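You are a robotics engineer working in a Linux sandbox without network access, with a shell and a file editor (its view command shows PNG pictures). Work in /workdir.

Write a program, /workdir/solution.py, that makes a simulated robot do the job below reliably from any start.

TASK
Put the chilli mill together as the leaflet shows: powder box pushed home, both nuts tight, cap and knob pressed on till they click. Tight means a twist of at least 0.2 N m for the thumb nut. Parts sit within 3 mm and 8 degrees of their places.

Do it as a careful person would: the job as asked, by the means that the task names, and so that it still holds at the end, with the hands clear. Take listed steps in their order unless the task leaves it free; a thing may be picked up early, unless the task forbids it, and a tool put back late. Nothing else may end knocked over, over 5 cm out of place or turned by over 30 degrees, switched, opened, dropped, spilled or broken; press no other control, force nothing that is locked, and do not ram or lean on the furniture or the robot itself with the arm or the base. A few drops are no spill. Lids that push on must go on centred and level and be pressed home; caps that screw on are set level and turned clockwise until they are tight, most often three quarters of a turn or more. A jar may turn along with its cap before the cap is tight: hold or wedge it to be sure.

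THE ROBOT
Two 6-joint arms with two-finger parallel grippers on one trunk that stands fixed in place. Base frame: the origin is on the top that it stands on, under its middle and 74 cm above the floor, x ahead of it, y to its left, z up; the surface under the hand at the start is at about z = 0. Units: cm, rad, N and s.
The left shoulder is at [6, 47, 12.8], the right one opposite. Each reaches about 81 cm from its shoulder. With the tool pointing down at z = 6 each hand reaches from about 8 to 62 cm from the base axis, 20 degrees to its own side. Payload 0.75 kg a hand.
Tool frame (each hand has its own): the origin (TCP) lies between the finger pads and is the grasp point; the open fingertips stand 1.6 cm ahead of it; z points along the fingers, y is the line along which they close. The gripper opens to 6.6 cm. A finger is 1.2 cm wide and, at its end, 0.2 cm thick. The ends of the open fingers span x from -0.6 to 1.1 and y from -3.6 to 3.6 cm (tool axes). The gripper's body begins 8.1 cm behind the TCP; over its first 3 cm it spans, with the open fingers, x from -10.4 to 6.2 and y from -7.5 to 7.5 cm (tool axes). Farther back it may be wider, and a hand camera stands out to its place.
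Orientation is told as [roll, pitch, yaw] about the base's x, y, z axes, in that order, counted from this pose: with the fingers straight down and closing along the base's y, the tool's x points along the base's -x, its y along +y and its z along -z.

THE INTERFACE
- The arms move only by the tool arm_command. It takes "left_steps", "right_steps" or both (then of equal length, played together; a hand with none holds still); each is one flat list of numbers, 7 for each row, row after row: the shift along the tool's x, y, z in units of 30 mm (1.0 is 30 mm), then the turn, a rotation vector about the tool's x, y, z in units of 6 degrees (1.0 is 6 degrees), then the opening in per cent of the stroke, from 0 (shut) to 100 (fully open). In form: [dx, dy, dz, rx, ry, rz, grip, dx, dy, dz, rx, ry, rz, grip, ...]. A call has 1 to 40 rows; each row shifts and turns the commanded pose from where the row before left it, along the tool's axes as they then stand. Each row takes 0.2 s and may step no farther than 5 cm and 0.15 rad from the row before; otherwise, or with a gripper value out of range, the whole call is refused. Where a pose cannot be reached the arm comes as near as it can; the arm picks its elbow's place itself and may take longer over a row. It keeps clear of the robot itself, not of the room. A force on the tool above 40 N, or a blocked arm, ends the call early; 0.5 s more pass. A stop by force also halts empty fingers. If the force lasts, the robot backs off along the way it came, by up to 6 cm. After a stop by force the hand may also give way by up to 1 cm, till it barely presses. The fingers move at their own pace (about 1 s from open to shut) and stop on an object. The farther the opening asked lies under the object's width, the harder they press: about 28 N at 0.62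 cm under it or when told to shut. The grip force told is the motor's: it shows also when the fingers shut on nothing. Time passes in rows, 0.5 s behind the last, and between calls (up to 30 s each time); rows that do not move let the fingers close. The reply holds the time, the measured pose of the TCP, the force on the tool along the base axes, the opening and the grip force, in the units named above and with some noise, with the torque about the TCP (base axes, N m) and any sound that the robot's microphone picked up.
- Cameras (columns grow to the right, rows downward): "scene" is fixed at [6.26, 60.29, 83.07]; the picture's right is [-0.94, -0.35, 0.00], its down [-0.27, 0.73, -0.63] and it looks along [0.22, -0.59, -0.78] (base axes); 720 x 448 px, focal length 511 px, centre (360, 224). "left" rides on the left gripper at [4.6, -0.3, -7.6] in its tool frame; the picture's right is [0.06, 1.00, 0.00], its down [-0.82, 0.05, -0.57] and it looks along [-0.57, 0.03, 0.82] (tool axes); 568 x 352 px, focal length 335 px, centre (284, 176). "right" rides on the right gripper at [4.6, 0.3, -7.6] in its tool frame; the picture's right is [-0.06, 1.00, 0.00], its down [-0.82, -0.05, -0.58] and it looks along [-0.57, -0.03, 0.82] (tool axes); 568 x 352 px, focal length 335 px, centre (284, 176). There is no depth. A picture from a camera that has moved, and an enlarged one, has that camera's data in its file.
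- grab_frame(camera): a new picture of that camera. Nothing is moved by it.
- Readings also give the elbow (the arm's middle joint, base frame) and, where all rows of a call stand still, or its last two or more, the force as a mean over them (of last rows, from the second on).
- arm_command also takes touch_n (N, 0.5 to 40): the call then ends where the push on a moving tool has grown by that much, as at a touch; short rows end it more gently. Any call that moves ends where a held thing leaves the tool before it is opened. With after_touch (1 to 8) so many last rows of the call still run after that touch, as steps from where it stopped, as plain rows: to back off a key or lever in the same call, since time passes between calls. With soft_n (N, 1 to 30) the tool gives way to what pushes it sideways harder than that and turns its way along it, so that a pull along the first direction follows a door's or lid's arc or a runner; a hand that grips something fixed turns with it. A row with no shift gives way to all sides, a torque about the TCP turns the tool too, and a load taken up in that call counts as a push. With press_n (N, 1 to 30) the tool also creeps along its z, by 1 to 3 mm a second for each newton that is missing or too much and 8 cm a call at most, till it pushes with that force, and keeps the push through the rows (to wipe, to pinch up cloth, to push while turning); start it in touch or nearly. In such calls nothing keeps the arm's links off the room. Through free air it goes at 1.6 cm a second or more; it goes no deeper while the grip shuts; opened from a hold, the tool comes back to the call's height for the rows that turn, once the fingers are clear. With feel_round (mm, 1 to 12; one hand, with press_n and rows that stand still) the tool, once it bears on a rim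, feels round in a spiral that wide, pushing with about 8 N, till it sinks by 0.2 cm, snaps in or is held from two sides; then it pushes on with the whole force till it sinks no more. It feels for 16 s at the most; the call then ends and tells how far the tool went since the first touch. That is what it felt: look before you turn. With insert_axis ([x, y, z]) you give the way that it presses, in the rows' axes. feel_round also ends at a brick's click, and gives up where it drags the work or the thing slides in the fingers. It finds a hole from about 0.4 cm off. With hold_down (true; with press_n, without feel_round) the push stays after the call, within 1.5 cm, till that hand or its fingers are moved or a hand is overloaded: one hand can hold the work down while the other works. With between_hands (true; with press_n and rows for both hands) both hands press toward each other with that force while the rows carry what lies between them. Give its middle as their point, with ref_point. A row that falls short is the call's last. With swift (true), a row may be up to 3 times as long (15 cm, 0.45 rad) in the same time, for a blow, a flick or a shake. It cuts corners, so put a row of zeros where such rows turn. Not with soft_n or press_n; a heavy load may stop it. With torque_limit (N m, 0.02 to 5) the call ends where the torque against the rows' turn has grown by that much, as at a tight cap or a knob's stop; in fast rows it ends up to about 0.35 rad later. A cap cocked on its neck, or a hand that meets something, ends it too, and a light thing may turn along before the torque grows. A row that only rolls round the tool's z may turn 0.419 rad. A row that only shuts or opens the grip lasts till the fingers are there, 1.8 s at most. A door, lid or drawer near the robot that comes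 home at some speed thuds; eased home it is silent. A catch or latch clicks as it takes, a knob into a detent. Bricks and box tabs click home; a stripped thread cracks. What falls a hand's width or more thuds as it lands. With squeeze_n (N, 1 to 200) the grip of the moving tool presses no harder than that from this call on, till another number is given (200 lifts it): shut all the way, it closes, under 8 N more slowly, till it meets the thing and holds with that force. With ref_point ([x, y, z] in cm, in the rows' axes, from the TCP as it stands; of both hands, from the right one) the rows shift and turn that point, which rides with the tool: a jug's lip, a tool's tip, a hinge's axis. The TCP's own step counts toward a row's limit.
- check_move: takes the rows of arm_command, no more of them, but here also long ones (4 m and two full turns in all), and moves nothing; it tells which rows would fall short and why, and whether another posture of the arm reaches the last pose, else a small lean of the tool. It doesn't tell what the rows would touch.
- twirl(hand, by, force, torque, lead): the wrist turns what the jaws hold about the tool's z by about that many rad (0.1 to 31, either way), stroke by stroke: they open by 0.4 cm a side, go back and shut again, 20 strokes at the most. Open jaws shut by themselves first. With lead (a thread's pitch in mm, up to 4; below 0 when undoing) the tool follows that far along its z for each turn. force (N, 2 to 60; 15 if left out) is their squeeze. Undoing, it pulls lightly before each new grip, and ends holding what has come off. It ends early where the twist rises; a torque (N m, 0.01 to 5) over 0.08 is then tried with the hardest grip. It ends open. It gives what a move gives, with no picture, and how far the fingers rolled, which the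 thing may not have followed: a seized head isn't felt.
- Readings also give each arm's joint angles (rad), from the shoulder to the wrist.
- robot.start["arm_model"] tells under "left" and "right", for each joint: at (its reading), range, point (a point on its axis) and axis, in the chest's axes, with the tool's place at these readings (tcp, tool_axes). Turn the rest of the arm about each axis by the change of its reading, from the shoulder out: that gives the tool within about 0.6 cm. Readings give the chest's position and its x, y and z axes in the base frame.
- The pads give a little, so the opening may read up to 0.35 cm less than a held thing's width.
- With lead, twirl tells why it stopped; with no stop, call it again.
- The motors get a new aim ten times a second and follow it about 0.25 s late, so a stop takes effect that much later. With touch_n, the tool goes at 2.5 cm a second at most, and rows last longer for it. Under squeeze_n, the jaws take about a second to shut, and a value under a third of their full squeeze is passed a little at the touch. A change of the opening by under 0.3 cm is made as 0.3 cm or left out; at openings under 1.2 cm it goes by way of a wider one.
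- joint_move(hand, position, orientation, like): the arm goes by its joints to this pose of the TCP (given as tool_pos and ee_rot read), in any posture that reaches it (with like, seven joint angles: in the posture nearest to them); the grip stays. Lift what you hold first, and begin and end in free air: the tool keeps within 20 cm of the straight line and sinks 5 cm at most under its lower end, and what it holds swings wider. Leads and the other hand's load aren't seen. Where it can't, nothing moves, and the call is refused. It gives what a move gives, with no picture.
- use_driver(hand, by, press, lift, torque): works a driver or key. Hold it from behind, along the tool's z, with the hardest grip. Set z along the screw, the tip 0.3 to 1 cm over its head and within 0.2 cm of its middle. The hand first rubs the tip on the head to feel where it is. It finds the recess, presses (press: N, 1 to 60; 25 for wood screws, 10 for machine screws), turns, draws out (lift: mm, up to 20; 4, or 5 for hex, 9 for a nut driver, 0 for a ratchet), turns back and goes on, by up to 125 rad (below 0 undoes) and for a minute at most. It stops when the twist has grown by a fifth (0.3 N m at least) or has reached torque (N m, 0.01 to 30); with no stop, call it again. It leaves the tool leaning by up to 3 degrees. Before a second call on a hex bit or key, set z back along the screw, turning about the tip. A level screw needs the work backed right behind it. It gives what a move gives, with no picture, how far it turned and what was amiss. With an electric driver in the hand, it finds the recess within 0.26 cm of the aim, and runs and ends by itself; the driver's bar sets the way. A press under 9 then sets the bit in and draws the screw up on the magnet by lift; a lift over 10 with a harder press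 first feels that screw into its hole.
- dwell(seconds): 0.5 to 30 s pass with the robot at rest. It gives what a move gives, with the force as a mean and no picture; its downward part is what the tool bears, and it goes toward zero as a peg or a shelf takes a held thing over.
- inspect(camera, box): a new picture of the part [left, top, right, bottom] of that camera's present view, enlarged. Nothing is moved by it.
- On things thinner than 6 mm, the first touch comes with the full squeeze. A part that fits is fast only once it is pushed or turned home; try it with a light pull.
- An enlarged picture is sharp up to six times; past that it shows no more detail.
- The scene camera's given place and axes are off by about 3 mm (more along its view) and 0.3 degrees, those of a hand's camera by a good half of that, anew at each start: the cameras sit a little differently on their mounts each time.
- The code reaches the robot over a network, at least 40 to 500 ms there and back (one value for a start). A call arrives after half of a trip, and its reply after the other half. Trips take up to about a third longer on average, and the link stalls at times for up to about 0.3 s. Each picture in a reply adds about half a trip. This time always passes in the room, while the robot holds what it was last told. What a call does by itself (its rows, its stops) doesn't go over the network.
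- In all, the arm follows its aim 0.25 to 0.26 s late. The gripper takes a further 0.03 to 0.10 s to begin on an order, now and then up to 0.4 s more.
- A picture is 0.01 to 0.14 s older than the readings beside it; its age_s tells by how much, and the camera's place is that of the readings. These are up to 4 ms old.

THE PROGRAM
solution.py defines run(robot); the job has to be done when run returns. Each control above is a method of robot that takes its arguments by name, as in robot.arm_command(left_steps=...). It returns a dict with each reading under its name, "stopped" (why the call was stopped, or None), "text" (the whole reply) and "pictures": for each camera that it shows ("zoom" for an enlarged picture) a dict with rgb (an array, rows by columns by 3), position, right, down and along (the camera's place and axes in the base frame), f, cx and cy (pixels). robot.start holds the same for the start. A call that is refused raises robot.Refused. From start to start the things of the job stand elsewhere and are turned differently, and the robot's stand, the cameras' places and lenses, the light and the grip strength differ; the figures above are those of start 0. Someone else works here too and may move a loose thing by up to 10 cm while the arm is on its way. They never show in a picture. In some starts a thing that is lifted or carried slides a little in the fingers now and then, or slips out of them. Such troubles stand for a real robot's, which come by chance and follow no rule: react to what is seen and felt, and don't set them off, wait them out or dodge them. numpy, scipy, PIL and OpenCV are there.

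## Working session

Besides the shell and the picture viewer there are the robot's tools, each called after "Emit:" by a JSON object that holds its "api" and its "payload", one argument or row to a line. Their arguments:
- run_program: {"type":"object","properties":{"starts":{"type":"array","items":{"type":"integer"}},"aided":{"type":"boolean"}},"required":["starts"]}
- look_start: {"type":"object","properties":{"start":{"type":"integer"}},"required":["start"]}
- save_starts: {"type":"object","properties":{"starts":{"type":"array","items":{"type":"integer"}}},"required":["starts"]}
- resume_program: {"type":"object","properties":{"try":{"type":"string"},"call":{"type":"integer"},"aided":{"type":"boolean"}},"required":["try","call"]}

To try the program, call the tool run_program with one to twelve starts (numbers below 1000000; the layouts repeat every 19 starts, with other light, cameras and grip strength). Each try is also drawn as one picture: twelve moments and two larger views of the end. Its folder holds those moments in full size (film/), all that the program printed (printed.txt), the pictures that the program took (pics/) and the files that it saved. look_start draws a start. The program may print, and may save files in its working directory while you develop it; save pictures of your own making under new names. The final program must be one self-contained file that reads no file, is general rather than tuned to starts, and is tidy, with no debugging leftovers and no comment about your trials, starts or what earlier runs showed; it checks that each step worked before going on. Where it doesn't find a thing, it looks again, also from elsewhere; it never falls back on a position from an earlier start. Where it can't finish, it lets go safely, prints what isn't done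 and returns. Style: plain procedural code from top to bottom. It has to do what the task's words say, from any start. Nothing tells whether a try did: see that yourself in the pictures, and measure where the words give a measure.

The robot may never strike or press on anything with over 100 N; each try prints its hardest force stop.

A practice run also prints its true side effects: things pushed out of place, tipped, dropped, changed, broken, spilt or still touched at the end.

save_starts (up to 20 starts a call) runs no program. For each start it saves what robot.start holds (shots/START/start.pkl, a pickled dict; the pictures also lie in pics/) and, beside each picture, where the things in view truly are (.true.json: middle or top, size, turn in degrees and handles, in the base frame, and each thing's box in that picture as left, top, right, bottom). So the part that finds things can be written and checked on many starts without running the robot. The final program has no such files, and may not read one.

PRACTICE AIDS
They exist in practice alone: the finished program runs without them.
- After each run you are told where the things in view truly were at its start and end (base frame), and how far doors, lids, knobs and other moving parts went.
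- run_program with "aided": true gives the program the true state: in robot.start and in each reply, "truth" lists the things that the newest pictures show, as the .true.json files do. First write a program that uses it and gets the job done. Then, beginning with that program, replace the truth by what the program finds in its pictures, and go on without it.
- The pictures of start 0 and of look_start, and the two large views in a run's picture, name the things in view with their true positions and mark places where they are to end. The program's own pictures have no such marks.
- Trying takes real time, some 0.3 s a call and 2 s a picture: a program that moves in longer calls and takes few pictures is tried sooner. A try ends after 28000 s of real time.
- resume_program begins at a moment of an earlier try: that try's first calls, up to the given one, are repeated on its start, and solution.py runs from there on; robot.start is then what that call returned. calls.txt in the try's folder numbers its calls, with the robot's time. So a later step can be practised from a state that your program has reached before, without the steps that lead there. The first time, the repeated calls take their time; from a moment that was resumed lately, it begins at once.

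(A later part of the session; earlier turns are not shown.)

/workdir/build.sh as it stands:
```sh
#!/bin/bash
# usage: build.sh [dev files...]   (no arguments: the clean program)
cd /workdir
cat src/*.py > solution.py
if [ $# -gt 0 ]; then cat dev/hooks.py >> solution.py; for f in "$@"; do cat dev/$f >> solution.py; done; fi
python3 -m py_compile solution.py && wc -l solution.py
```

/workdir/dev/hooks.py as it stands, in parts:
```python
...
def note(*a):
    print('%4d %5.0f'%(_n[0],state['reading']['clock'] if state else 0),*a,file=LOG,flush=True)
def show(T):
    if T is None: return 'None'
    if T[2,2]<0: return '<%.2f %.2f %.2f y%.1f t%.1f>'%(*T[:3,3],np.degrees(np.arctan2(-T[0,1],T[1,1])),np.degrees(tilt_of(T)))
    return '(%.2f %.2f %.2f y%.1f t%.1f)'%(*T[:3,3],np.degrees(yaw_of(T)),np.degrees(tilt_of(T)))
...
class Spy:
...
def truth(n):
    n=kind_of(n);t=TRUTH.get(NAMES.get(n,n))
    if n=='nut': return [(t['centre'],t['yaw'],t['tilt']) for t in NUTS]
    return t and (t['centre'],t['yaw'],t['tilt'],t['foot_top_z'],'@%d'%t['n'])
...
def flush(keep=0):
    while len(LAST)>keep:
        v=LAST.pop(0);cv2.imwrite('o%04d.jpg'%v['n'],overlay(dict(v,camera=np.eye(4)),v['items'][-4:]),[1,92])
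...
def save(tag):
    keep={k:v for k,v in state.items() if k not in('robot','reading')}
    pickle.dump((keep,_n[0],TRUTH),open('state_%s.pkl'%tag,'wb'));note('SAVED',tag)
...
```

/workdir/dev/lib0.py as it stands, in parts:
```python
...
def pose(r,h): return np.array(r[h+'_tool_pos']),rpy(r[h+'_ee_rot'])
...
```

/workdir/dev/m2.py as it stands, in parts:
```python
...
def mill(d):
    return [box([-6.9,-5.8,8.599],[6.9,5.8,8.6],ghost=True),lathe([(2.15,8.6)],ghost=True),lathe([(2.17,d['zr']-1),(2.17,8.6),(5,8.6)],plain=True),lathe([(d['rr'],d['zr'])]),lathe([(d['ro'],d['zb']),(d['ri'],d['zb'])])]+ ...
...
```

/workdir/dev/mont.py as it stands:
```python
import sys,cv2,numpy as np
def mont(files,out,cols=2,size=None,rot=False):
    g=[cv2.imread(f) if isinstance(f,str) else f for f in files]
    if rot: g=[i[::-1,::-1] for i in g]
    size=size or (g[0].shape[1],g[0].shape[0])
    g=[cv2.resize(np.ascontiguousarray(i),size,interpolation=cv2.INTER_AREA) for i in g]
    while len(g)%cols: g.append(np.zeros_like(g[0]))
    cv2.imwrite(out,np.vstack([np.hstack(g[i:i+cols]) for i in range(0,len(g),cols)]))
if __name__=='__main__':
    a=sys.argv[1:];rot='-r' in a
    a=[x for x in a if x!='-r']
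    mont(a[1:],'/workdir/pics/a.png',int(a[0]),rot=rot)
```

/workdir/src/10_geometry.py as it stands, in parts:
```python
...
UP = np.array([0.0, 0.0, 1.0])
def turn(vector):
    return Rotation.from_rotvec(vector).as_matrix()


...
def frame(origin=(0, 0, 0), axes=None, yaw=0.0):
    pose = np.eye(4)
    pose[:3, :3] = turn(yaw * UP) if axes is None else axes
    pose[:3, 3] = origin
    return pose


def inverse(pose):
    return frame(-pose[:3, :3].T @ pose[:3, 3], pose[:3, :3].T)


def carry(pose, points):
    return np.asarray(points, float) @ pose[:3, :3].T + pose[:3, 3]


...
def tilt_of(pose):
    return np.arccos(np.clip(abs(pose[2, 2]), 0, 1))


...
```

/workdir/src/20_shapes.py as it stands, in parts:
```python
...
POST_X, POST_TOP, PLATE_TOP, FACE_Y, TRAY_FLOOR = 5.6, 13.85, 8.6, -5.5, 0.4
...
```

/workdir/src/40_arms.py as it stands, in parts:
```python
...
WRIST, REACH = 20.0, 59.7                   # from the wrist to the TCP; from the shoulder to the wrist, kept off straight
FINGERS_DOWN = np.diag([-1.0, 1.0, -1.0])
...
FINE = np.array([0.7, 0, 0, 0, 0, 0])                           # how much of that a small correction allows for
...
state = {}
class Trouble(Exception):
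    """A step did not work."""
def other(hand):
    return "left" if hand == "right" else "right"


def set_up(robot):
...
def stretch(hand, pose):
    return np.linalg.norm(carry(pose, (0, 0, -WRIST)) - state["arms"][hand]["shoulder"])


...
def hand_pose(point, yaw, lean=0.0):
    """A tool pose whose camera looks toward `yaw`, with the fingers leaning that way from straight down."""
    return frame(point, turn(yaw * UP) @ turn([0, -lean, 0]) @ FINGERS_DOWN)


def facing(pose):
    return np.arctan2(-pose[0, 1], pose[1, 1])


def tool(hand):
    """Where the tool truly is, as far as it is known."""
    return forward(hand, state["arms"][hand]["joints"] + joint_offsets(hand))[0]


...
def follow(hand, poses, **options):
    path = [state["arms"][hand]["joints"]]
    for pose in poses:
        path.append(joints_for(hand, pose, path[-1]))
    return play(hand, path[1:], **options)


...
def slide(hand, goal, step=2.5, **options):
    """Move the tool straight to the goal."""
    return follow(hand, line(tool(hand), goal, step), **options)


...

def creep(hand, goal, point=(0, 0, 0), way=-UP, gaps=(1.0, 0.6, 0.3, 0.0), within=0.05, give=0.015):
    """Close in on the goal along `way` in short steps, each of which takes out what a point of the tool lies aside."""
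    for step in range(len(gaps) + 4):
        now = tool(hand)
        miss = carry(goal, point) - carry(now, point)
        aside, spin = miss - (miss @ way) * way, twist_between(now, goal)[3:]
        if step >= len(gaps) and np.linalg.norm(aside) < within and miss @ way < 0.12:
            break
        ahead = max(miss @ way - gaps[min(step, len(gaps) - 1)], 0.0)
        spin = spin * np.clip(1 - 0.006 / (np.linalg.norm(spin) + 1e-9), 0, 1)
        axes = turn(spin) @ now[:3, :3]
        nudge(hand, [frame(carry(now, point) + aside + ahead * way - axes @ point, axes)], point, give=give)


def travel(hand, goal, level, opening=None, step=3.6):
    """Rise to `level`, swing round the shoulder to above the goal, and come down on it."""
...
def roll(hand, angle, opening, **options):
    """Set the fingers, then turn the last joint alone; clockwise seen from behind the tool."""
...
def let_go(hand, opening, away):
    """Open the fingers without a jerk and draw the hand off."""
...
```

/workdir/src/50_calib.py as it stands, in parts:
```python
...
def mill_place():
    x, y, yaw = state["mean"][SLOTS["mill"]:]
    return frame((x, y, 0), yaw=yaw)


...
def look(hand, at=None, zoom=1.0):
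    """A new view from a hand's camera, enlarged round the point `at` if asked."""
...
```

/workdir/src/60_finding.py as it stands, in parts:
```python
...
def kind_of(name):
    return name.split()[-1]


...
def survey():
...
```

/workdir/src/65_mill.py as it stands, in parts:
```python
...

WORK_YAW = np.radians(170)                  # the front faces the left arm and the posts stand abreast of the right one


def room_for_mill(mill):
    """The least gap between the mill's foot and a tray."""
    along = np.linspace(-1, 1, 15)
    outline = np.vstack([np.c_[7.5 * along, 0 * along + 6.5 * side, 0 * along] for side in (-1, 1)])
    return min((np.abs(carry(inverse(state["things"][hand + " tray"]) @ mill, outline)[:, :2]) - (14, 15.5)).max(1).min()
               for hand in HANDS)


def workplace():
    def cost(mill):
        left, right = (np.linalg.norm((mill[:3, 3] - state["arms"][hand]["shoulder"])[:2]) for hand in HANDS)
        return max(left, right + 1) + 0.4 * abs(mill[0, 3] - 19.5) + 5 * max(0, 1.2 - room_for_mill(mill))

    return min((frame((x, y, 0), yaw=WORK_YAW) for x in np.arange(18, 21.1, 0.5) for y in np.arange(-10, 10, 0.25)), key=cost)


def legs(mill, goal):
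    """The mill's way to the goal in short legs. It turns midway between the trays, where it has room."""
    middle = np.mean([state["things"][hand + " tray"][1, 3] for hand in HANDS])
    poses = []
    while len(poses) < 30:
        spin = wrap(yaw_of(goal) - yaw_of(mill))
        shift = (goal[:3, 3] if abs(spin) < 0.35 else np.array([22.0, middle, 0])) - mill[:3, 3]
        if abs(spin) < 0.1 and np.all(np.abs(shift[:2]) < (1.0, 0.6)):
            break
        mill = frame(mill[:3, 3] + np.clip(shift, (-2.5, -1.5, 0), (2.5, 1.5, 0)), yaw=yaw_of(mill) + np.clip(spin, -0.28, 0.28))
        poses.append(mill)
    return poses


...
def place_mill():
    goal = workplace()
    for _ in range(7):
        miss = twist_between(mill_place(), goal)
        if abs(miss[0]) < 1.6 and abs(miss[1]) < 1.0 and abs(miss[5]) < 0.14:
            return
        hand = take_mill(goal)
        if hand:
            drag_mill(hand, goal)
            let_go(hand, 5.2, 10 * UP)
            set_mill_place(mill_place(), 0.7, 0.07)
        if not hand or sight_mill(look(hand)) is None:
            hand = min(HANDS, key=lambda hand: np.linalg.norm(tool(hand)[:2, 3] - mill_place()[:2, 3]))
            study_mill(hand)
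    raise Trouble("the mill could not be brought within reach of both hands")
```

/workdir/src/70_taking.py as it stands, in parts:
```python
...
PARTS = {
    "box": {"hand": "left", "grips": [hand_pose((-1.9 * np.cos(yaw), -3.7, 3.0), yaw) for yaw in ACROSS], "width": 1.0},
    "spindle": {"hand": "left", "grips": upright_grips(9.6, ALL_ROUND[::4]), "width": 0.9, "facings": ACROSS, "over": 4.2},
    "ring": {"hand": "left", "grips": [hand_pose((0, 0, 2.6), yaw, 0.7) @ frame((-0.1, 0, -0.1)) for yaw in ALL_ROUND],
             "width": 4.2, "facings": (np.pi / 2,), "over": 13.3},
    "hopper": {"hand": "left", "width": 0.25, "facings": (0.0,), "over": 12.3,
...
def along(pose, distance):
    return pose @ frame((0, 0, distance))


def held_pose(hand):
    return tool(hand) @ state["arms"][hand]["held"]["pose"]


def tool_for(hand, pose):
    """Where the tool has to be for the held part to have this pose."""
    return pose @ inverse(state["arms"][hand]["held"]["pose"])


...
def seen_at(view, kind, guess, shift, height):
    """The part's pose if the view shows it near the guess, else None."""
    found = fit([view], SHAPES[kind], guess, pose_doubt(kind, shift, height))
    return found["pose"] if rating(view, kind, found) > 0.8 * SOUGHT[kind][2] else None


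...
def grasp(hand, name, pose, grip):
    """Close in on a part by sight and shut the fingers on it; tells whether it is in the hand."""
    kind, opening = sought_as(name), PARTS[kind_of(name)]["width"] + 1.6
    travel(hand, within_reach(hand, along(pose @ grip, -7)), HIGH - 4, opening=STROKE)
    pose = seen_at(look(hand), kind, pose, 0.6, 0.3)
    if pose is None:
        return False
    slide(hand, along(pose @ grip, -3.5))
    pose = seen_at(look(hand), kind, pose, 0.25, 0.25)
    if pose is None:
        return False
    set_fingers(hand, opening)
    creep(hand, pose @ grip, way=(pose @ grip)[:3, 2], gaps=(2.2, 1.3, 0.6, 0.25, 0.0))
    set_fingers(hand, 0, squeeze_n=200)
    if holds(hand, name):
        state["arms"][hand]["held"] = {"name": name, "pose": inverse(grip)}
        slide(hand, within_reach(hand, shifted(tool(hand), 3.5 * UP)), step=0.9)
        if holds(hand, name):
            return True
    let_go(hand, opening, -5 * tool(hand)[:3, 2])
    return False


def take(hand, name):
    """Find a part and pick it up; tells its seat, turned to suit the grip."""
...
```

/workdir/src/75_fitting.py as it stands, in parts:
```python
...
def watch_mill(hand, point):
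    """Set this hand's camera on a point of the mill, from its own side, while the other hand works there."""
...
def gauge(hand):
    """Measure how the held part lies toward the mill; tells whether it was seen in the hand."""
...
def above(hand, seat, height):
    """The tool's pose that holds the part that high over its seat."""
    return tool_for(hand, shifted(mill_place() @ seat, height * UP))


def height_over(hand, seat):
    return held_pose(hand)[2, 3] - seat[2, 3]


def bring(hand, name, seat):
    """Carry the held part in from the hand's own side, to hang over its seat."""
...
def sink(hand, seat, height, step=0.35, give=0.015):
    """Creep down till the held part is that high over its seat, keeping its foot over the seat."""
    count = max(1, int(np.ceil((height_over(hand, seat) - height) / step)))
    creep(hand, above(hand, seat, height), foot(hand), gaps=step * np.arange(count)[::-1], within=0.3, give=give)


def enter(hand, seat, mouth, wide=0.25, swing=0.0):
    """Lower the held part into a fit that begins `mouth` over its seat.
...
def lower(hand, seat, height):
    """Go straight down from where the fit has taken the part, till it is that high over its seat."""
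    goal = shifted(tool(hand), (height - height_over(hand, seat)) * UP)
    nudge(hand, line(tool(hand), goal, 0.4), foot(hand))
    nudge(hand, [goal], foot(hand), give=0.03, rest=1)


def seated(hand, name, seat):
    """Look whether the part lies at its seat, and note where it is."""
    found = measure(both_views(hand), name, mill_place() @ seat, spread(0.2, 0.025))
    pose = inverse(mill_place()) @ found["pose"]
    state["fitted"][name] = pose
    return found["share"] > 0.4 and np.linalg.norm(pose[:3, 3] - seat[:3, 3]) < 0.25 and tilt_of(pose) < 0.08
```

```bash
cd /workdir; cat dev/hooks.py; cat dev/last.sh; cat dev/ov.py; cat dev/t1.py; ls dev; ls runs | tail -5
```

```text
# ================= development hooks =================
import pickle, time, traceback, os
np.set_printoptions(precision=2,suppress=True,linewidth=200)
LOG=open('log.txt','a'); _t0=time.time(); _n=[0]
def note(*a):
    print('%4d %5.0f'%(_n[0],state['reading']['clock'] if state else 0),*a,file=LOG,flush=True)
def show(T):
    if T is None: return 'None'
    if T[2,2]<0: return '<%.2f %.2f %.2f y%.1f t%.1f>'%(*T[:3,3],np.degrees(np.arctan2(-T[0,1],T[1,1])),np.degrees(tilt_of(T)))
    return '(%.2f %.2f %.2f y%.1f t%.1f)'%(*T[:3,3],np.degrees(yaw_of(T)),np.degrees(tilt_of(T)))
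def overlay(view,items,gap=4):
    im=np.ascontiguousarray(view['rgb'][...,::-1]).copy()
    cs,_=cv2.findContours(view['covered'],cv2.RETR_LIST,cv2.CHAIN_APPROX_SIMPLE);cv2.drawContours(im,cs,-1,(255,100,0),1)
    for i,(sh,T,oth) in enumerate(items):
        e=visible_edges(view,sh,T,oth,gap=gap)
        for a in e['pixels']: im[int(a[1]),int(a[0])]=[(0,255,0),(255,255,0),(255,0,255),(0,255,255)][i%4]
    return im
TRUTH={};NUTS=[]
NAMES={'mill':'chilli mill','box':'powder box','spindle':'burr spindle','ring':'ring burr','hopper':'brass hopper','bar':'red bridge bar','nut':'thumb nut','spacer':'white spacer','crank':'black crank','cap':'domed cap','knob':'wooden crank knob','stand':'burr spindle'}
class Spy:
    def __init__(s,r): s.r=r; s.start=r.start; s.Refused=r.Refused; s.keep(r.start)
    def keep(s,o):
        n=[t for t in o.get('truth',[]) if t['name']=='thumb nut']
        if n: NUTS[:]=n
        for t in o.get('truth',[]): TRUTH[t['name']]=dict(t,n=_n[0])
    def __getattr__(s,k):
        def f(**a):
            _n[0]+=1
            o=getattr(s.r,k)(**a); s.keep(o)
            ex=[l[:400].replace('the commanded pose','cp').replace('the force on the tool','force') for l in o['text'].split('\n') if l and not l.startswith(('clock','left_','right_','chest','taken','left joints','right joints','stops so far')) and 'times; it has' not in l]
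            if (o['stopped'] or ex) and 'torque grew' not in str(ex): note('   !',k,{x:(np.round(y,2).tolist() if not isinstance(y,str) else y) for x,y in a.items() if 'steps' not in x},ex or o['stopped'])
            return o
        return f
def truth(n):
    n=kind_of(n);t=TRUTH.get(NAMES.get(n,n))
    if n=='nut': return [(t['centre'],t['yaw'],t['tilt']) for t in NUTS]
    return t and (t['centre'],t['yaw'],t['tilt'],t['foot_top_z'],'@%d'%t['n'])
def rel(n):
    m=TRUTH.get('chilli mill');n=kind_of(n)
    ts=NUTS if n=='nut' else [TRUTH.get(NAMES[n])]
    if not m or not ts or not ts[0]: return ''
    M=inverse(frame(m['centre'][:2]+[0],yaw=np.radians(m['yaw'])))
    return 'REL '+' '.join('%s y%d t%d z%s'%(carry(M,t['centre'])[:2],wrap(t['yaw']-m['yaw'],360),t['tilt'],t['foot_top_z']) for t in ts)
_fit=fit;_hv=hand_view;LAST=[]
def flush(keep=0):
    while len(LAST)>keep:
        v=LAST.pop(0);cv2.imwrite('o%04d.jpg'%v['n'],overlay(dict(v,camera=np.eye(4)),v['items'][-4:]),[1,92])
def hand_view(h,p):
    flush(2);v=_hv(h,p);v['n']=_n[0];v['items']=[];LAST.append(v)
    pickle.dump(({k:v[k] for k in ('camera','tool','hand','white','covered')},{k:p[k] for k in ('rgb','f','cx','cy')},dict(TRUTH),state['arms'][h]['held'],dict(state['fitted']),mill_place(),state['arms'][h]['width']),open('v%04d.pkl'%_n[0],'wb'))
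    return v
def fit(views,shape,guess,doubt,others=lambda v:()):
    f=_fit(views,shape,guess,doubt,others);f['moved']=twist_between(guess,f['pose'])
    for v in views:
        C=inverse(v['camera']);v['last']=f
        v['items']=[i for i in v['items'] if i[0][0] is not shape[0]]+[(shape,C@f['pose'],[(s,C@T) for s,T in others(v)])]
    return f
_sm=sight_mill
def sight_mill(view,learning=True):
    p=_sm(view,learning);f=view.get('last')
    if learning or view.get('sur',9)>2: note('  mill',view['hand'][0],'%.2f %d s%.1f'%(f['share'],f['count'],view.get('sur',0)),f['moved'][:3],show(p),TRUTH and truth('mill')[:2] if 'chilli mill' in TRUTH else '')
    return p
def save(tag):
    keep={k:v for k,v in state.items() if k not in('robot','reading')}
    pickle.dump((keep,_n[0],TRUTH),open('state_%s.pkl'%tag,'wb'));note('SAVED',tag)
def restore(robot,path):
    keep,n,T=pickle.load(open(path,'rb'));state.clear();state.update(keep,robot=robot);_n[0]=n;TRUTH.update(T);take_reading(robot.start)

def inm(T): return show(inverse(mill_place())@T) if T is not None else None
_an=anchor
def anchor(view):
    c=view['camera'].copy();r=_an(view);f=view['last'];view['an']='%.2f/%d'%(f['share'],f['count']);return r
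_me=measure;MEAS=[]
def measure(views,name,guess,doubt):
    f=_me(views,name,guess,doubt);MEAS.append('%.2f/%d %s'%(f['share'],f['count'],inm(f['pose'])));MEAS[:]=MEAS[-2:];f['views']=views;VIEWS[:]=views
    if not GAUGING[0]: note('  meas',name,inm(guess),'->',MEAS[-1],rel(name),' '.join(v['hand'][0]+v.get('an','') for v in views))
    return f
_ga=gauge;GAUGING=[0];VIEWS=[]
def gauge(h):
    b=inm(held_pose(h));n=state['arms'][h]['held']['name'];GAUGING[0]=1
    r=_ga(h);GAUGING[0]=0;note('  gauge',n,b,'->',*MEAS,rel(n),' '.join(v['hand'][0]+v.get('an','') for v in VIEWS));return r
def st(tag,h):
    note(tag,inm(held_pose(h)) if state['arms'][h]['held'] else inm(tool(h)),state['reading'].get(h+'_mean force',state['reading'][h+'_force']),state['arms'][h]['width'])
_fm=fit_mill
def fit_mill(view,slack=0.):
    f=_fm(view,slack);view['sur']=f['surprise'];return f
_pl=play;TRACE=[0]
def play(h,path,*a,**k):
    q0=state['arms'][h]['joints'];r=_pl(h,path,*a,**k)
    if TRACE[0] and len(path):
        A=state['arms'][h];M=mill_place()[:3,:3];t=twist_between(forward(h,path[-1]+joint_offsets(h))[0],tool(h))
        note('      .',inm(held_pose(h) if A['held'] else tool(h)),'e',t[:3]@M,'A' if np.all(k.get('allow',1)==1) else 'f','dq',((path[-1]-q0)*1000).round().astype(int)[1:5],'miss',((A['joints']-path[-1])*1000).round().astype(int)[1:5],'lag',(A['lag']*1000).round().astype(int)[1:3],r[h+'_force'][2])
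    return r
_bg=best_grip
def best_grip(h,name,P,pts):
    g,s=_bg(h,name,P,pts);note('  grip',name,show(P),truth(name),show(P@g),show(s@g),'crowd %.1f'%crowding(P@g,PARTS[kind_of(name)]['width']+1.6,pts));return g,s
_sa=seen_at
def seen_at(v,k,g,a,b):
    P=_sa(v,k,g,a,b);note('    seen',k,show(v['last']['pose']),'%.2f'%rating(v,k,v['last']),'' if P is not None else 'NOT THERE');return P
_gr=grasp
def grasp(h,name,P,g):
    r=_gr(h,name,P,g);note('  grasp',name,r,state['arms'][h]['width']);return r
_en=enter
def enter(h,seat,mouth,*a,**k):
    n=_n[0];r=_en(h,seat,mouth,*a,**k);st('  enter %.2f %s in %d calls'%(mouth,r,_n[0]-n),h);return r
_lo=lower
def lower(h,*a):
    _lo(h,*a);st('  lowered',h)
_ro=roll
def roll(h,a,o,**k):
    r=_ro(h,a,o,**k)
    if o==0: ROLLS.append('%.2f:%.2f%s'%(a,r[h+'_moment'][2],'S' if r['stopped'] else '')+(' z%.1f'%tool(h)[2,3] if a>.1 else ''))
    return r
ROLLS=[];_sd=screw_down
def screw_down(h,seat):
    ROLLS.clear();r=_sd(h,seat);note('  screw',r,' '.join(ROLLS));return r
#!/bin/bash
# last.sh [n runs] : print the logs
cd /workdir; for d in $(ls -d runs/* | tail -${1:-1}); do echo $d; sed 's,err \[[^]]*\] \[[^]]*\],,' $d/log.txt | cut -c1-${2:-220}; done
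import sys,glob,os
from mont import mont
# ov.py [run] n1 n2 ... : montage of overlays
a=sys.argv[1:];d=sorted(glob.glob('/workdir/runs/*'))[-1]
if a and '_' in a[0]: d='/workdir/runs/'+a.pop(0)
fs=[d+'/o%04d.jpg'%int(x) for x in a] if a else sorted(glob.glob(d+'/o*.jpg'))[-9:]
print([os.path.basename(f) for f in fs]);mont(fs,'/workdir/pics/a.png',3 if len(fs)>4 else 2,rot=True)
def run(robot):
    robot=Spy(robot);restore(robot,'/workdir/runs/037_start29/state_e.pkl')
    try:
        h='right';name='first nut';seat=state['seat'];A=state['arms'][h]
        note(tighten(h),ROLLS);let_go(h,3.6,6*UP);note(seated(h,name,seat));save('nut1')
        name='second nut'
        seat=take(h,name);bring(h,name,seat);gauge(h);sink(h,seat,1.8);gauge(h);enter(h,seat,1.15);lower(h,seat,.35)
        state['seat']=seat;note(show(inverse(A['held']['pose'])));save('a')
        screw_down(h,seat);let_go(h,3.6,6*UP);assert seated(h,name,seat);save('nuts')
        name='spacer'
        seat=take(h,name);bring(h,name,seat);assert gauge(h);sink(h,seat,5.6);assert gauge(h)
        enter(h,seat,5.05);enter(h,seat,3.65,.15);enter(h,seat,2.05,.15);lower(h,seat,0);gauge(h)
        let_go(h,3.2,7*UP);note(seated(h,name,seat));save('spacer')
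    except Exception: note(traceback.format_exc())
    flush()
a5.py
an1.py
an2.pkl
an2.py
an3.py
an4.py
basic.py
edges0.py
hooks.py
kin.py
last.sh
lib0.py
m2.py
m_mill.py
m_parts.py
meas.py
mont.py
ov.py
s1.py
s2.py
s3.py
s4.py
s5.py
src.py
t1.py
t2.py
t3.py
v1.py
039_start29
040_start29
041_start29
042_start29
043_start29
```

```bash
cd /workdir; cat dev/t2.py; echo -----; cat dev/t3.py; echo ----; cat dev/mont.py; cat dev/src.py; dev/last.sh 1 220 | tail -40; nproc
```

```text
def run(robot):
    robot=Spy(robot);restore(robot,'/workdir/runs/039_start29/state_nut1.pkl')
    try:
        h='right';A=state['arms'][h];np.set_printoptions(precision=3)
        note('mount',A['whole view']['mount'][:3,3],turn_of(A['whole view']['mount'][:3,:3]))
        for G in [mill_place()@hand_pose((x,0,22),yaw) for x,yaw in ((5.6,0),(5.6,-1.5),(5.6,3.1),(-5.6,3.1),(-5.6,0))]+[hand_pose((30,-25,15),y) for y in (0,2,-.5)]:
            if posture(h,G) is None: continue
            travel(h,G,23,opening=STROKE);r=take_reading(robot.dwell(seconds=1.));o=robot.grab_frame(camera=h);p=o['pictures'][h]
            T=frame(r[h+'_tool_pos'],Rotation.from_euler("xyz", r[h + "_ee_rot"]).as_matrix() @ FINGERS_DOWN)
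            C=frame(p["position"], square_up(np.stack([p[key] for key in ("right", "down", "along")], 1)));M=inverse(T)@C
            note(M[:3,3],turn_of(M[:3,:3]),'J',A['joints'],'raw-',np.array(r[h+'_joint angles'])[JOINTS]-A['joints'],'fk',twist_between(T,forward(h,A['joints'])[0])[:3])
        note(list(o.keys()),list(p.keys()),o['text'][:300])
    except Exception: note(traceback.format_exc())
    flush()
-----
def run(robot):
    robot=Spy(robot);set_up(robot);log=[]
    def shot(h,tag):
        o=robot.grab_frame(camera=h);hand_view(h,o['pictures'][h]);log.append((h,tag,state['reading'],o['pictures'][h]))
    for h in HANDS: log.append((h,'start',robot.start,robot.start['pictures'][h]))
    travel('right',hand_pose((20,-36,30),0),26);shot('right','tray')
    for h,s in (('left',1),('right',-1)):
        travel(h,hand_pose((20,s*7,28),-s*.35,.1),26);shot(h,'mill')
        travel(h,hand_pose((21,s*22,31),0),26);shot(h,'tray')
        travel(h,hand_pose((33,s*24,28),0),26);shot(h,'tray')
        travel(h,hand_pose((33,s*38,28),0),26);shot(h,'tray')
        if h=='left': travel(h,hand_pose((20,s*36,30),0),26);shot(h,'tray')
    pickle.dump((robot.start,log,TRUTH),open('log.pkl','wb'))
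    print(os.getcwd(),os.path.exists('/workdir/src'))
----
import sys,cv2,numpy as np
def mont(files,out,cols=2,size=None,rot=False):
    g=[cv2.imread(f) if isinstance(f,str) else f for f in files]
    if rot: g=[i[::-1,::-1] for i in g]
    size=size or (g[0].shape[1],g[0].shape[0])
    g=[cv2.resize(np.ascontiguousarray(i),size,interpolation=cv2.INTER_AREA) for i in g]
    while len(g)%cols: g.append(np.zeros_like(g[0]))
    cv2.imwrite(out,np.vstack([np.hstack(g[i:i+cols]) for i in range(0,len(g),cols)]))
if __name__=='__main__':
    a=sys.argv[1:];rot='-r' in a
    a=[x for x in a if x!='-r']
    mont(a[1:],'/workdir/pics/a.png',int(a[0]),rot=rot)
import glob,pickle,sys
for _f in sorted(glob.glob('/workdir/src/*.py')): exec(compile(open(_f).read(),_f,'exec'))
np.set_printoptions(precision=2,suppress=True,linewidth=200)
np.seterr(all='ignore')
from mont import mont
def campose(p): return frame(p['position'],square_up(np.stack([p['right'],p['down'],p['along']],1)))
def overlay(view,items,k=1,gap=3):
    im=cv2.resize(np.ascontiguousarray(view['rgb'][...,::-1]),None,fx=k,fy=k,interpolation=cv2.INTER_CUBIC)
    cs,_=cv2.findContours(view['covered'],cv2.RETR_LIST,cv2.CHAIN_APPROX_SIMPLE);cv2.drawContours(im,[c*k for c in cs],-1,(255,100,0),1)
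    for i,(sh,T) in enumerate(items):
        e=visible_edges(view,sh,T,[it for j,it in enumerate(items) if j!=i],gap=gap)
        for a in e['pixels']: im[int(a[1]*k),int(a[0]*k)]=[(0,255,0),(255,255,0),(255,0,255),(0,255,255)][i%4]
    return im
def lv(run,n):
    import glob
    d=glob.glob('/workdir/runs/%s*'%run)[0]
    k,p,T,held,fitted,M,w=pickle.load(open('%s/v%04d.pkl'%(d,n),'rb'))
    v=make_view(p,k['camera']);v.update(k,truth=T,held=held,fitted=fitted,mill=M,width=w);return v
def show(T):
    return '(%.2f %.2f %.2f y%.1f t%.1f)'%(*T[:3,3],np.degrees(yaw_of(T)),np.degrees(tilt_of(T)))
def refine(make,p0,vp,doubt,rounds=4,prior=.15):
    """fit shape parameters p (dict) over views [(view,pose,others)]"""
    p=dict(p0);keys=list(p);vp=[list(x) for x in vp]
    for r in range(rounds):
        N=np.eye(len(keys))/prior**2;b=-N@np.array([p[k]-p0[k] for k in keys]);sh=make(p);shares=[]
        for x in vp:
            v,P=x[0],x[1];oth=x[2] if len(x)>2 else ()
            f=fit([v],sh,P,doubt,lambda v:oth);P=x[1]=f['pose'];shares.append(f['share'])
            e=visible_edges(v,sh,P,oth,gap=3);miss,cl=snap(v,e,5 if r<2 else 3)
            A=np.einsum('ni,nij->nj',e['normals'],pixel_motion(v,e['points'],P[:3,3]));B=[]
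            near=carry(inverse(P),v['camera'][:3,3]);loc=carry(inverse(P),e['points'])
            from scipy.spatial import cKDTree
            def cloud(s): 
                q=[edges_of(so,near,.01) for so in s if so['weight']>0];return np.vstack([a for a,_ in q]),np.vstack([a for _,a in q])
            for k in keys:
                c,t=cloud(make({**p,k:p[k]+.02}));i=cKDTree(c).query(loc)[1];d=c[i]-loc;d-=t[i]*(d*t[i]).sum(1)[:,None]
                B.append(((project(v,carry(P,loc+d))-e['pixels'])*e['normals']).sum(1)/.02)
            B=np.array(B).T;w=e['weights']*cl/(1+(miss/(2.5 if r<2 else 1))**2)**2
            H=np.linalg.inv(A.T@(w[:,None]*A)+np.linalg.inv(doubt));AB=A.T@(w[:,None]*B)
            N+=B.T@(w[:,None]*B)-AB.T@H@AB;b+=B.T@(w*miss)-AB.T@H@(A.T@(w*miss))
        d=np.linalg.solve(N,b)
        for k,x in zip(keys,d): p[k]+=x
    sd=np.sqrt(np.diag(np.linalg.inv(N)))
    print(' '.join('%s=%.3f(%.3f)'%(k,p[k],s) for k,s in zip(keys,sd)),np.array(shares))
    return p,vp
runs/043_start29
 412   542 mount [ 4.523  0.349 -7.673] [-0.47  -0.498  1.573]
 415   547 [ 4.75   0.197 -7.676] [-0.47  -0.497  1.573] J [ 1.448  0.664  0.599 -0.041  1.858 -1.425] raw- [-0.001  0.001 -0.004 -0.001  0.003 -0.001] fk [-0. -0. -0.]
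 418   552 [ 4.559  0.14  -7.678] [-0.468 -0.497  1.573] J [ 1.44   0.672  0.595 -0.022  1.871  0.066] raw- [ 0.     0.002 -0.002 -0.001  0.002 -0.   ] fk [-0. -0. -0.]
 421   558 [ 4.511  0.351 -7.644] [-0.469 -0.498  1.573] J [ 1.444  0.669  0.595 -0.035  1.87   1.756] raw- [-0.001 -0.001  0.002  0.002 -0.001  0.   ] fk [-0. -0.  0.]
 424   561 [ 4.534  0.381 -7.664] [-0.469 -0.498  1.572] J [ 1.225  0.68   0.578 -0.021  1.876  1.533] raw- [ 0.    -0.001  0.001  0.    -0.002 -0.001] fk [-0. -0.  0.]
 427   569 [ 4.744  0.182 -7.65 ] [-0.468 -0.497  1.574] J [ 1.225  0.682  0.576 -0.023  1.871 -1.644] raw- [ 0.    -0.001  0.    -0.001  0.     0.002] fk [-0. -0.  0.]
 430   577 [ 4.517  0.313 -7.659] [-0.468 -0.499  1.572] J [ 0.744 -0.058  1.923 -0.014  1.267  0.766] raw- [ 0.001 -0.    -0.001 -0.002  0.002  0.   ] fk [ 0. -0.  0.]
 433   584 [ 4.662  0.125 -7.688] [-0.469 -0.495  1.573] J [ 0.752 -0.078  1.934 -0.029  1.279 -1.229] raw- [-0.002  0.001 -0.002 -0.001  0.002 -0.001] fk [-0. -0.  0.]
 436   591 [ 4.553  0.411 -7.666] [-0.468 -0.499  1.573] J [ 0.749 -0.068  1.93  -0.019  1.281  1.281] raw- [-0.    -0.    -0.001  0.     0.002 -0.   ] fk [-0. -0.  0.]
 436   591 ['stopped', 'text', 'taken', 'pictures'] ['position', 'right', 'down', 'along', 'f', 'cx', 'cy', 'age_s', 'rgb'] taken
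2
```

View /workdir/start0/pics/000_scene.png

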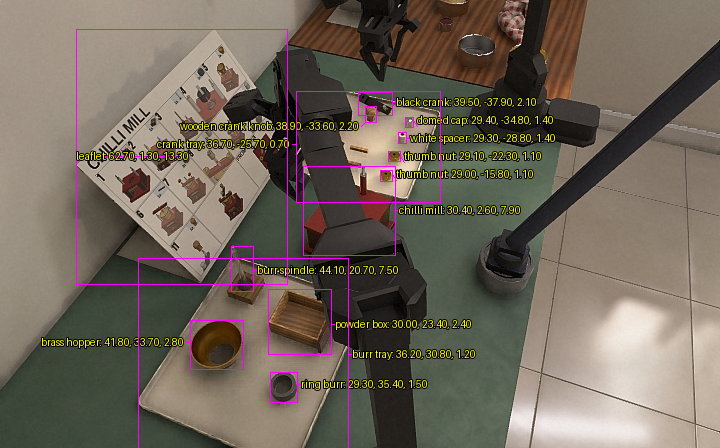

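```bash
cd /workdir; python3 - <<'EOF'
import re
def sub(f,a,b,n=1):
    s=open(f).read();assert a in s,(f,a);open(f,'w').write(s.replace(a,b,n))
sub('src/40_arms.py','''def creep(hand, goal, point=(0, 0, 0), way=-UP, gaps=(1.0, 0.6, 0.3, 0.0), within=0.05, give=0.015):
    """Close in on the goal along `way` in short steps, each of which takes out what a point of the tool lies aside."""''',
'''def creep(hand, goal, point=(0, 0, 0), way=-UP, gaps=(1.0, 0.6, 0.3, 0.0), within=0.05, give=0.015, beyond=np.inf):
    """Close in on the goal along `way` in short steps, each of which takes out what a point of the tool lies aside.

    The tool goes back only if it has come more than `beyond` past the goal."""''')
sub('src/40_arms.py','''within and miss @ way < 0.12:
            break
        ahead = max(miss @ way - gaps[min(step, len(gaps) - 1)], 0.0)''','''within and -beyond < miss @ way < 0.12:
            break
        ahead = miss @ way if miss @ way < -beyond else max(miss @ way - gaps[min(step, len(gaps) - 1)], 0.0)''')
sub('src/70_taking.py','gaps=(2.2, 1.3, 0.6, 0.25, 0.0))','gaps=(2.2, 1.3, 0.6, 0.25, 0.0), beyond=0.2)')
sub('src/65_mill.py','''WORK_YAW = np.radians(170)                  # the front faces the left arm and the posts stand abreast of the right one
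''','''WORK_YAWS = np.radians([170, 175, 180, 185])        # the front faces the left arm and the posts stand abreast of the right one
''')
s=open('src/65_mill.py').read()
a=s.index('def workplace');b=s.index('def legs(')
s=s[:a]+'''def work_stretch(mill):
    """The longest stretch that either arm needs to hold a part over the mill."""
    spots = (("left", (0, 0, 20.0)), ("right", (0, 0, 22.5)), ("right", (POST_X, 0, 19.3)), ("right", (-POST_X, 0, 19.3)))
    return max(stretch(hand, frame(carry(mill, point), FINGERS_DOWN)) for hand, point in spots)


def workplace():
    return min((frame((x, y, 0), yaw=yaw) for x in np.arange(18, 21.1, 1.0) for y in np.arange(-7, 7, 0.25) for yaw in WORK_YAWS),
               key=lambda mill: work_stretch(mill) + 0.35 * abs(mill[0, 3] - 19) + 5 * max(0, 1.0 - room_for_mill(mill)))


'''+s[b:]
s=s.replace('''        if abs(miss[0]) < 1.6 and abs(miss[1]) < 1.0 and abs(miss[5]) < 0.14:
            return
''','''        near = abs(miss[0]) < 1.6 and abs(miss[1]) < 1.2 and abs(miss[5]) < 0.14
        if near and work_stretch(mill_place()) < REACH - 0.5 or not legs(mill_place(), goal):
            return
''')
open('src/65_mill.py','w').write(s)
s=open('src/75_fitting.py').read()
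s=s.replace('''    state["fitted"][name] = pose
    return found["share"] > 0.4 and np.linalg.norm(pose[:3, 3] - seat[:3, 3]) < 0.25 and tilt_of(pose) < 0.08
''','''    if found["share"] > 0.4 and np.linalg.norm(pose[:3, 3] - seat[:3, 3]) < 0.25 and tilt_of(pose) < 0.08:
        state["fitted"][name] = pose
    return name in state["fitted"]
''')
open('src/75_fitting.py','w').write(s)
EOF
cat > src/80_steps.py <<'EOF'
# ---------------------------------------------------------------- the steps of the leaflet

# For each part that goes on from above: the height over its seat at which it is first measured, the fits that it
# passes on its way down (height, width of the search, turn of the search), and the height at which it is let go.
WAYS_DOWN = {
    "spindle": (4.2, [(1.6, 0.25, 0)], -0.1),
    "ring": (3.5, [(0.8, 0.25, 0)], 0.1),
    "hopper": (4.5, [(1.3, 0.25, 0)], -0.05),
    "bar": (6.7, [(5.75, 0.25, 0), (4.35, 0.15, 0), (2.75, 0.15, 0), (1.85, 0.06, 0.06)], -0.05),
    "nut": (2.8, [(1.15, 0.25, 0)], 0.35),
    "spacer": (6.0, [(5.05, 0.25, 0), (3.65, 0.15, 0), (2.05, 0.15, 0)], 0.0),
    "crank": (4.0, [(3.0, 0.25, 0), (1.6, 0.06, 0.2)], 0.0),
    "cap": (2.5, [(1.45, 0.25, 0)], 0.0),
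    "knob": (3.5, [(2.0, 0.25, 0)], 0.0),
}
ROLL_END = 2.7                              # how far the last joint turns either way in a stroke


def insist(worked, otherwise):
    if not worked:
        raise Trouble(otherwise)


def put_on(hand, name, seat):
    """Carry the held part to the mill and lower it through its fits."""
    near, fits, rest = WAYS_DOWN[kind_of(name)]
    bring(hand, name, seat)
    if height_over(hand, seat) > near + 1:
        slide(hand, above(hand, seat, near), 1.5)
    insist(gauge(hand), "the %s is not seen in the hand" % name)
    sink(hand, seat, fits[0][0] + 0.7, 0.5)
    insist(gauge(hand), "the %s is not seen in the hand" % name)
    for mouth, wide, swing in fits:
        insist(enter(hand, seat, mouth, wide, swing), "the %s does not go into its place" % name)
    lower(hand, seat, rest)


def leave(hand, name):
    let_go(hand, PARTS[kind_of(name)]["width"] + (0.8 if name == "ring" else 1.3), -7 * tool(hand)[:3, 2])


def box_at(hand, depth, height):
    """The tool's pose that holds the box, nose down a little, with its far end that deep in the mill."""
    return tool_for(hand, mill_place() @ frame((0, FACE_Y + depth, 1.6 + height), turn([-0.02, 0, 0])) @ frame((0, -5.8, 0)))


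def start_box(hand):
    """Feed the held box into its opening; tells whether its far end went in."""
    slide(hand, box_at(hand, -2.6, 0.4), 1.0)
    insist(gauge(hand), "the box is not seen in the hand")
    end, inward = carry(state["arms"][hand]["held"]["pose"], (0, 5.8, 0)), mill_place()[:3, 1]
    creep(hand, box_at(hand, -0.7, 0.1), end, inward, gaps=(1.1, 0.5, 0.0), within=0.1)
    follow(hand, [box_at(hand, -0.3, -0.1)], allow=FINE)
    gauge(hand)
    creep(hand, box_at(hand, 0.6, -0.08), end, inward, gaps=(0.4, 0.0), within=0.3)
    return gauge(hand) and carry(inverse(mill_place()) @ held_pose(hand), (0, 5.8, 0))[1] > FACE_Y + 0.3


def push_box(hand):
    """Push the box home with a fingertip on either side of its knob."""
    def pushing(depth):
        return mill_place() @ hand_pose((0, FACE_Y - 0.6 + depth, 3.9), np.pi / 2, 0.6) @ frame((0.3, 0, -1.5))

    travel(hand, pushing(-6.5), 12, opening=3.4)
    slide(hand, pushing(-0.6), 1.0)
    for depth in (-0.3, 0.0, 0.3, 0.6):
        follow(hand, [pushing(depth)], allow=FINE)
    slide(hand, along(tool(hand), -5))


def fit_box(hand, name):
    watch_mill(other(hand), (0, -6, 6))
    seat = take(hand, name)
    travel(hand, box_at(hand, -4.5, 1.0), 10)
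    insist(any(start_box(hand) for _ in range(3)), "the box does not go into the mill")
    slide(hand, box_at(hand, 5.4, -0.02), 1.0)
    leave(hand, name)
    push_box(hand)
    state["fitted"][name] = seat
    insist(seated(hand, name, seat), "the box is not home")


def fit_loose(hand, name):
    """A part that only has to be laid in its place."""
    seat = take(hand, name)
    put_on(hand, name, seat)
    leave(hand, name)
    insist(seated(hand, name, seat), "the %s is not in its place" % name)


def tighten(hand):
    """Turn the nut on in small steps with the hardest grip; tells whether the twist came well over 0.2 N m."""
    twists = [0.0]
    while len(twists) < 11 and twists[-1] < 0.36:
        twists.append(roll(hand, 0.04, 0, squeeze_n=200)[hand + "_moment"][2])
    return np.sort(twists)[-2:].mean() > 0.29


def centre_on(hand, nut):
    """Set the open hand's axis on the nut, by sight; tells where the nut is, or None."""
    nut = seen_at(look(hand), "nut", nut, 0.4, 0.25)
    if nut is not None:
        creep(hand, hand_pose(nut[:3, 3] + 2.3 * UP, facing(tool(hand))), gaps=(0.0,), within=0.12, give=0.025, beyond=0.2)
    return nut


def screw_down(hand, seat):
    """Run the nut down its stud in long strokes of the wrist, and tighten it; tells whether it came tight."""
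    arm = state["arms"][hand]
    nut, arm["held"], stiff = frame(held_pose(hand)[:3, 3]), None, False
    for stroke in range(14):
        roll(hand, (0 if stiff else -ROLL_END) - arm["joints"][5], 3.9)
        nut = centre_on(hand, nut)
        if nut is None or stiff and tighten(hand):
            return nut is not None
        reply = roll(hand, ROLL_END - arm["joints"][5], 0, squeeze_n=14, torque_limit=0.12)
        stiff = "torque" in str(reply["stopped"]) or reply[hand + "_moment"][2] > 0.14 or stroke > 8
    return False


def fit_nut(hand, name):
    seat = take(hand, name)
    put_on(hand, name, seat)
    tight = screw_down(hand, seat)
    leave(hand, name)
    insist(tight and seated(hand, name, seat), "the %s is not tight" % name)


EOF
cat > dev/t1.py <<'EOF'
def run(robot):
    robot=Spy(robot);set_up(robot)
    try:
        survey();g=workplace();note('goal',show(g),work_stretch(g),room_for_mill(g));place_mill();note('placed',show(mill_place()),work_stretch(mill_place()),truth('mill'));save('placed')
        fit_box('left','box');save('box')
        watch_mill('right',(0,0,11))
        for n in ('spindle','ring','hopper'): fit_loose('left',n);save(n)
        watch_mill('left',(0,0,15))
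        fit_loose('right','bar');save('bar')
        fit_nut('right','first nut');save('nut1');fit_nut('right','second nut');save('nut2')
        fit_loose('right','spacer');save('spacer')
    except Exception: note(traceback.format_exc())
    flush()
EOF
./build.sh t1.py
```

```text
1754 solution.py
```

Emit:
{"api": "run_program", "payload": {
  "starts": [29,19,26],
  "aided": true
}}

```text
start 29: the program ran to its end; ended at 661 s after 509 calls; force stops 0; side effects: none; picture: runs/044_start29/film.png
truly, at the start (base frame, cm): chilli mill middle [31.2, 9.6, 7.9], turned -27.0 degrees; powder box middle [24.2, 30.3, 2.4], turned -93.0 degrees; burr spindle middle [38.2, 26.9, 7.5], turned -93.0 degrees; ring burr middle [24.1, 42.3, 1.5], turned -93.0 degrees; brass hopper middle [36.5, 40.0, 2.8], turned -93.0 degrees; red bridge bar middle [40.0, -16.0, 1.6], turned -90.0 degrees; white spacer middle [24.0, -24.0, 1.4], turned -90.0 degrees; black crank middle [40.4, -34.4, 1.8], turned 171.0 degrees; thumb nut middle [24.0, -11.0, 1.1], turned -90.0 degrees; thumb nut middle [24.0, -17.5, 1.1], turned -90.0 degrees; domed cap middle [24.0, -30.0, 1.4], turned -90.0 degrees; wooden crank knob middle [33.5, -29.0, 2.2], turned -90.0 degrees; crank tray middle [31.5, -21.0, 0.7], turned -90.0 degrees; leaflet middle [58.6, 8.0, 13.3], turned -91.0 degrees; burr tray middle [30.8, 37.4, 1.2], turned -93.0 degrees
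truly, at the end (base frame, cm): chilli mill middle [17.8, 1.4, 7.9], turned 177.0 degrees; powder box middle [17.9, 3.5, 3.5], turned 177.0 degrees; burr spindle middle [17.8, 1.4, 12.8], turned -93.0 degrees; ring burr middle [17.9, 1.4, 8.8], turned 101.0 degrees; brass hopper middle [17.9, 1.5, 10.9], turned 125.0 degrees; red bridge bar middle [17.9, 1.4, 14.1], turned 177.0 degrees; white spacer middle [17.8, 1.4, 15.5], turned -139.0 degrees; black crank middle [40.4, -34.4, 1.8], turned 171.0 degrees; thumb nut middle [12.2, 1.7, 15.2], turned -56.0 degrees; thumb nut middle [23.4, 1.1, 15.2], turned -117.0 degrees; domed cap middle [24.0, -30.0, 1.4], turned -90.0 degrees; wooden crank knob middle [33.5, -29.0, 2.2], turned -90.0 degrees; burr tray middle [30.8, 37.4, 1.2], turned -93.0 degrees; crank tray middle [31.5, -21.0, 0.7], turned -90.0 degrees; leaflet middle [58.6, 8.0, 13.3], turned -91.0 degrees

start 19: the program ran to its end; ended at 538 s after 390 calls; force stops 0; side effects: none; picture: runs/044_start19/film.png
truly, at the start (base frame, cm): chilli mill middle [30.4, 2.6, 7.9], turned 81.0 degrees; powder box middle [30.0, 23.4, 2.4], turned -91.0 degrees; burr spindle middle [44.1, 20.7, 7.5], turned -91.0 degrees; ring burr middle [29.3, 35.4, 1.5], turned -91.0 degrees; brass hopper middle [41.7, 33.8, 2.8], turned -91.0 degrees; red bridge bar middle [45.1, -20.5, 1.6], turned -89.0 degrees; white spacer middle [29.3, -28.8, 1.4], turned -89.0 degrees; black crank middle [39.5, -37.9, 2.1], turned 162.0 degrees; thumb nut middle [29.0, -15.8, 1.1], turned -89.0 degrees; thumb nut middle [29.1, -22.3, 1.1], turned -89.0 degrees; domed cap middle [29.4, -34.8, 1.4], turned -89.0 degrees; wooden crank knob middle [38.9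, -33.6, 2.2], turned -89.0 degrees; burr tray middle [36.2, 30.8, 1.2], turned -91.0 degrees; crank tray middle [36.7, -25.6, 0.7], turned -89.0 degrees; leaflet middle [62.7, 1.4, 13.3], turned -90.0 degrees
truly, at the end (base frame, cm): chilli mill middle [17.3, -2.5, 7.9], turned 153.0 degrees; powder box middle [18.2, -0.5, 3.5], turned 153.0 degrees; burr spindle middle [17.2, -2.4, 12.8], turned -107.0 degrees; ring burr middle [17.2, -2.5, 8.8], turned 78.0 degrees; brass hopper middle [17.2, -2.6, 10.9], turned 110.0 degrees; red bridge bar middle [17.2, -2.4, 14.2], turned 153.0 degrees; white spacer middle [29.3, -28.8, 1.4], turned -89.0 degrees; black crank middle [39.5, -37.9, 2.1], turned 162.0 degrees; thumb nut middle [12.2, 0.0, 15.8], turned -95.0 degrees; thumb nut middle [22.3, -5.0, 15.2], turned -168.0 degrees; domed cap middle [29.4, -34.8, 1.4], turned -89.0 degrees; wooden crank knob middle [38.9, -33.6, 2.2], turned -89.0 degrees; burr tray middle [36.2, 30.8, 1.2], turned -91.0 degrees; crank tray middle [36.7, -25.6, 0.7], turned -89.0 degrees

start 26: the program ran to its end; ended at 718 s after 502 calls; force stops 0; side effects: none; picture: runs/044_start26/film.png
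truly, at the start (base frame, cm): chilli mill middle [36.8, -6.8, 7.9], turned -92.0 degrees; powder box middle [31.2, 12.2, 2.4], turned -90.0 degrees; burr spindle middle [45.3, 9.9, 7.5], turned -90.0 degrees; ring burr middle [30.2, 24.2, 1.5], turned -90.0 degrees; brass hopper middle [42.7, 22.8, 2.8], turned -90.0 degrees; red bridge bar middle [45.0, -31.0, 1.6], turned -90.0 degrees; white spacer middle [29.0, -39.0, 1.4], turned -90.0 degrees; black crank middle [48.3, -46.5, 2.5], turned 1.0 degrees; thumb nut middle [29.0, -26.0, 1.1], turned -90.0 degrees; thumb nut middle [29.0, -32.5, 1.1], turned -90.0 degrees; domed cap middle [29.0, -45.0, 1.4], turned -90.0 degrees; wooden crank knob middle [38.5, -44.0, 2.2], turned -90.0 degrees; crank tray middle [36.5, -36.0, 0.7], turned -90.0 degrees; burr tray middle [37.2, 19.8, 1.2], turned -90.0 degrees
truly, at the end (base frame, cm): chilli mill middle [17.9, -2.1, 7.9], turned 168.0 degrees; powder box middle [18.4, -0.1, 3.5], turned 168.0 degrees; burr spindle middle [17.9, -2.1, 12.8], turned -101.0 degrees; ring burr middle [17.9, -2.0, 8.8], turned 122.0 degrees; brass hopper middle [17.9, -2.0, 10.9], turned 121.0 degrees; red bridge bar middle [18.0, -2.1, 14.1], turned 167.0 degrees; white spacer middle [18.0, -2.1, 15.5], turned -126.0 degrees; black crank middle [48.3, -46.5, 2.5], turned 1.0 degrees; thumb nut middle [12.4, -0.9, 15.2], turned 25.0 degrees; thumb nut middle [23.4, -3.3, 15.2], turned 75.0 degrees; domed cap middle [29.0, -45.0, 1.4], turned -90.0 degrees; wooden crank knob middle [38.5, -44.0, 2.2], turned -90.0 degrees; burr tray middle [37.2, 19.8, 1.2], turned -90.0 degrees; crank tray middle [36.5, -36.0, 0.7], turned -90.0 degrees
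```

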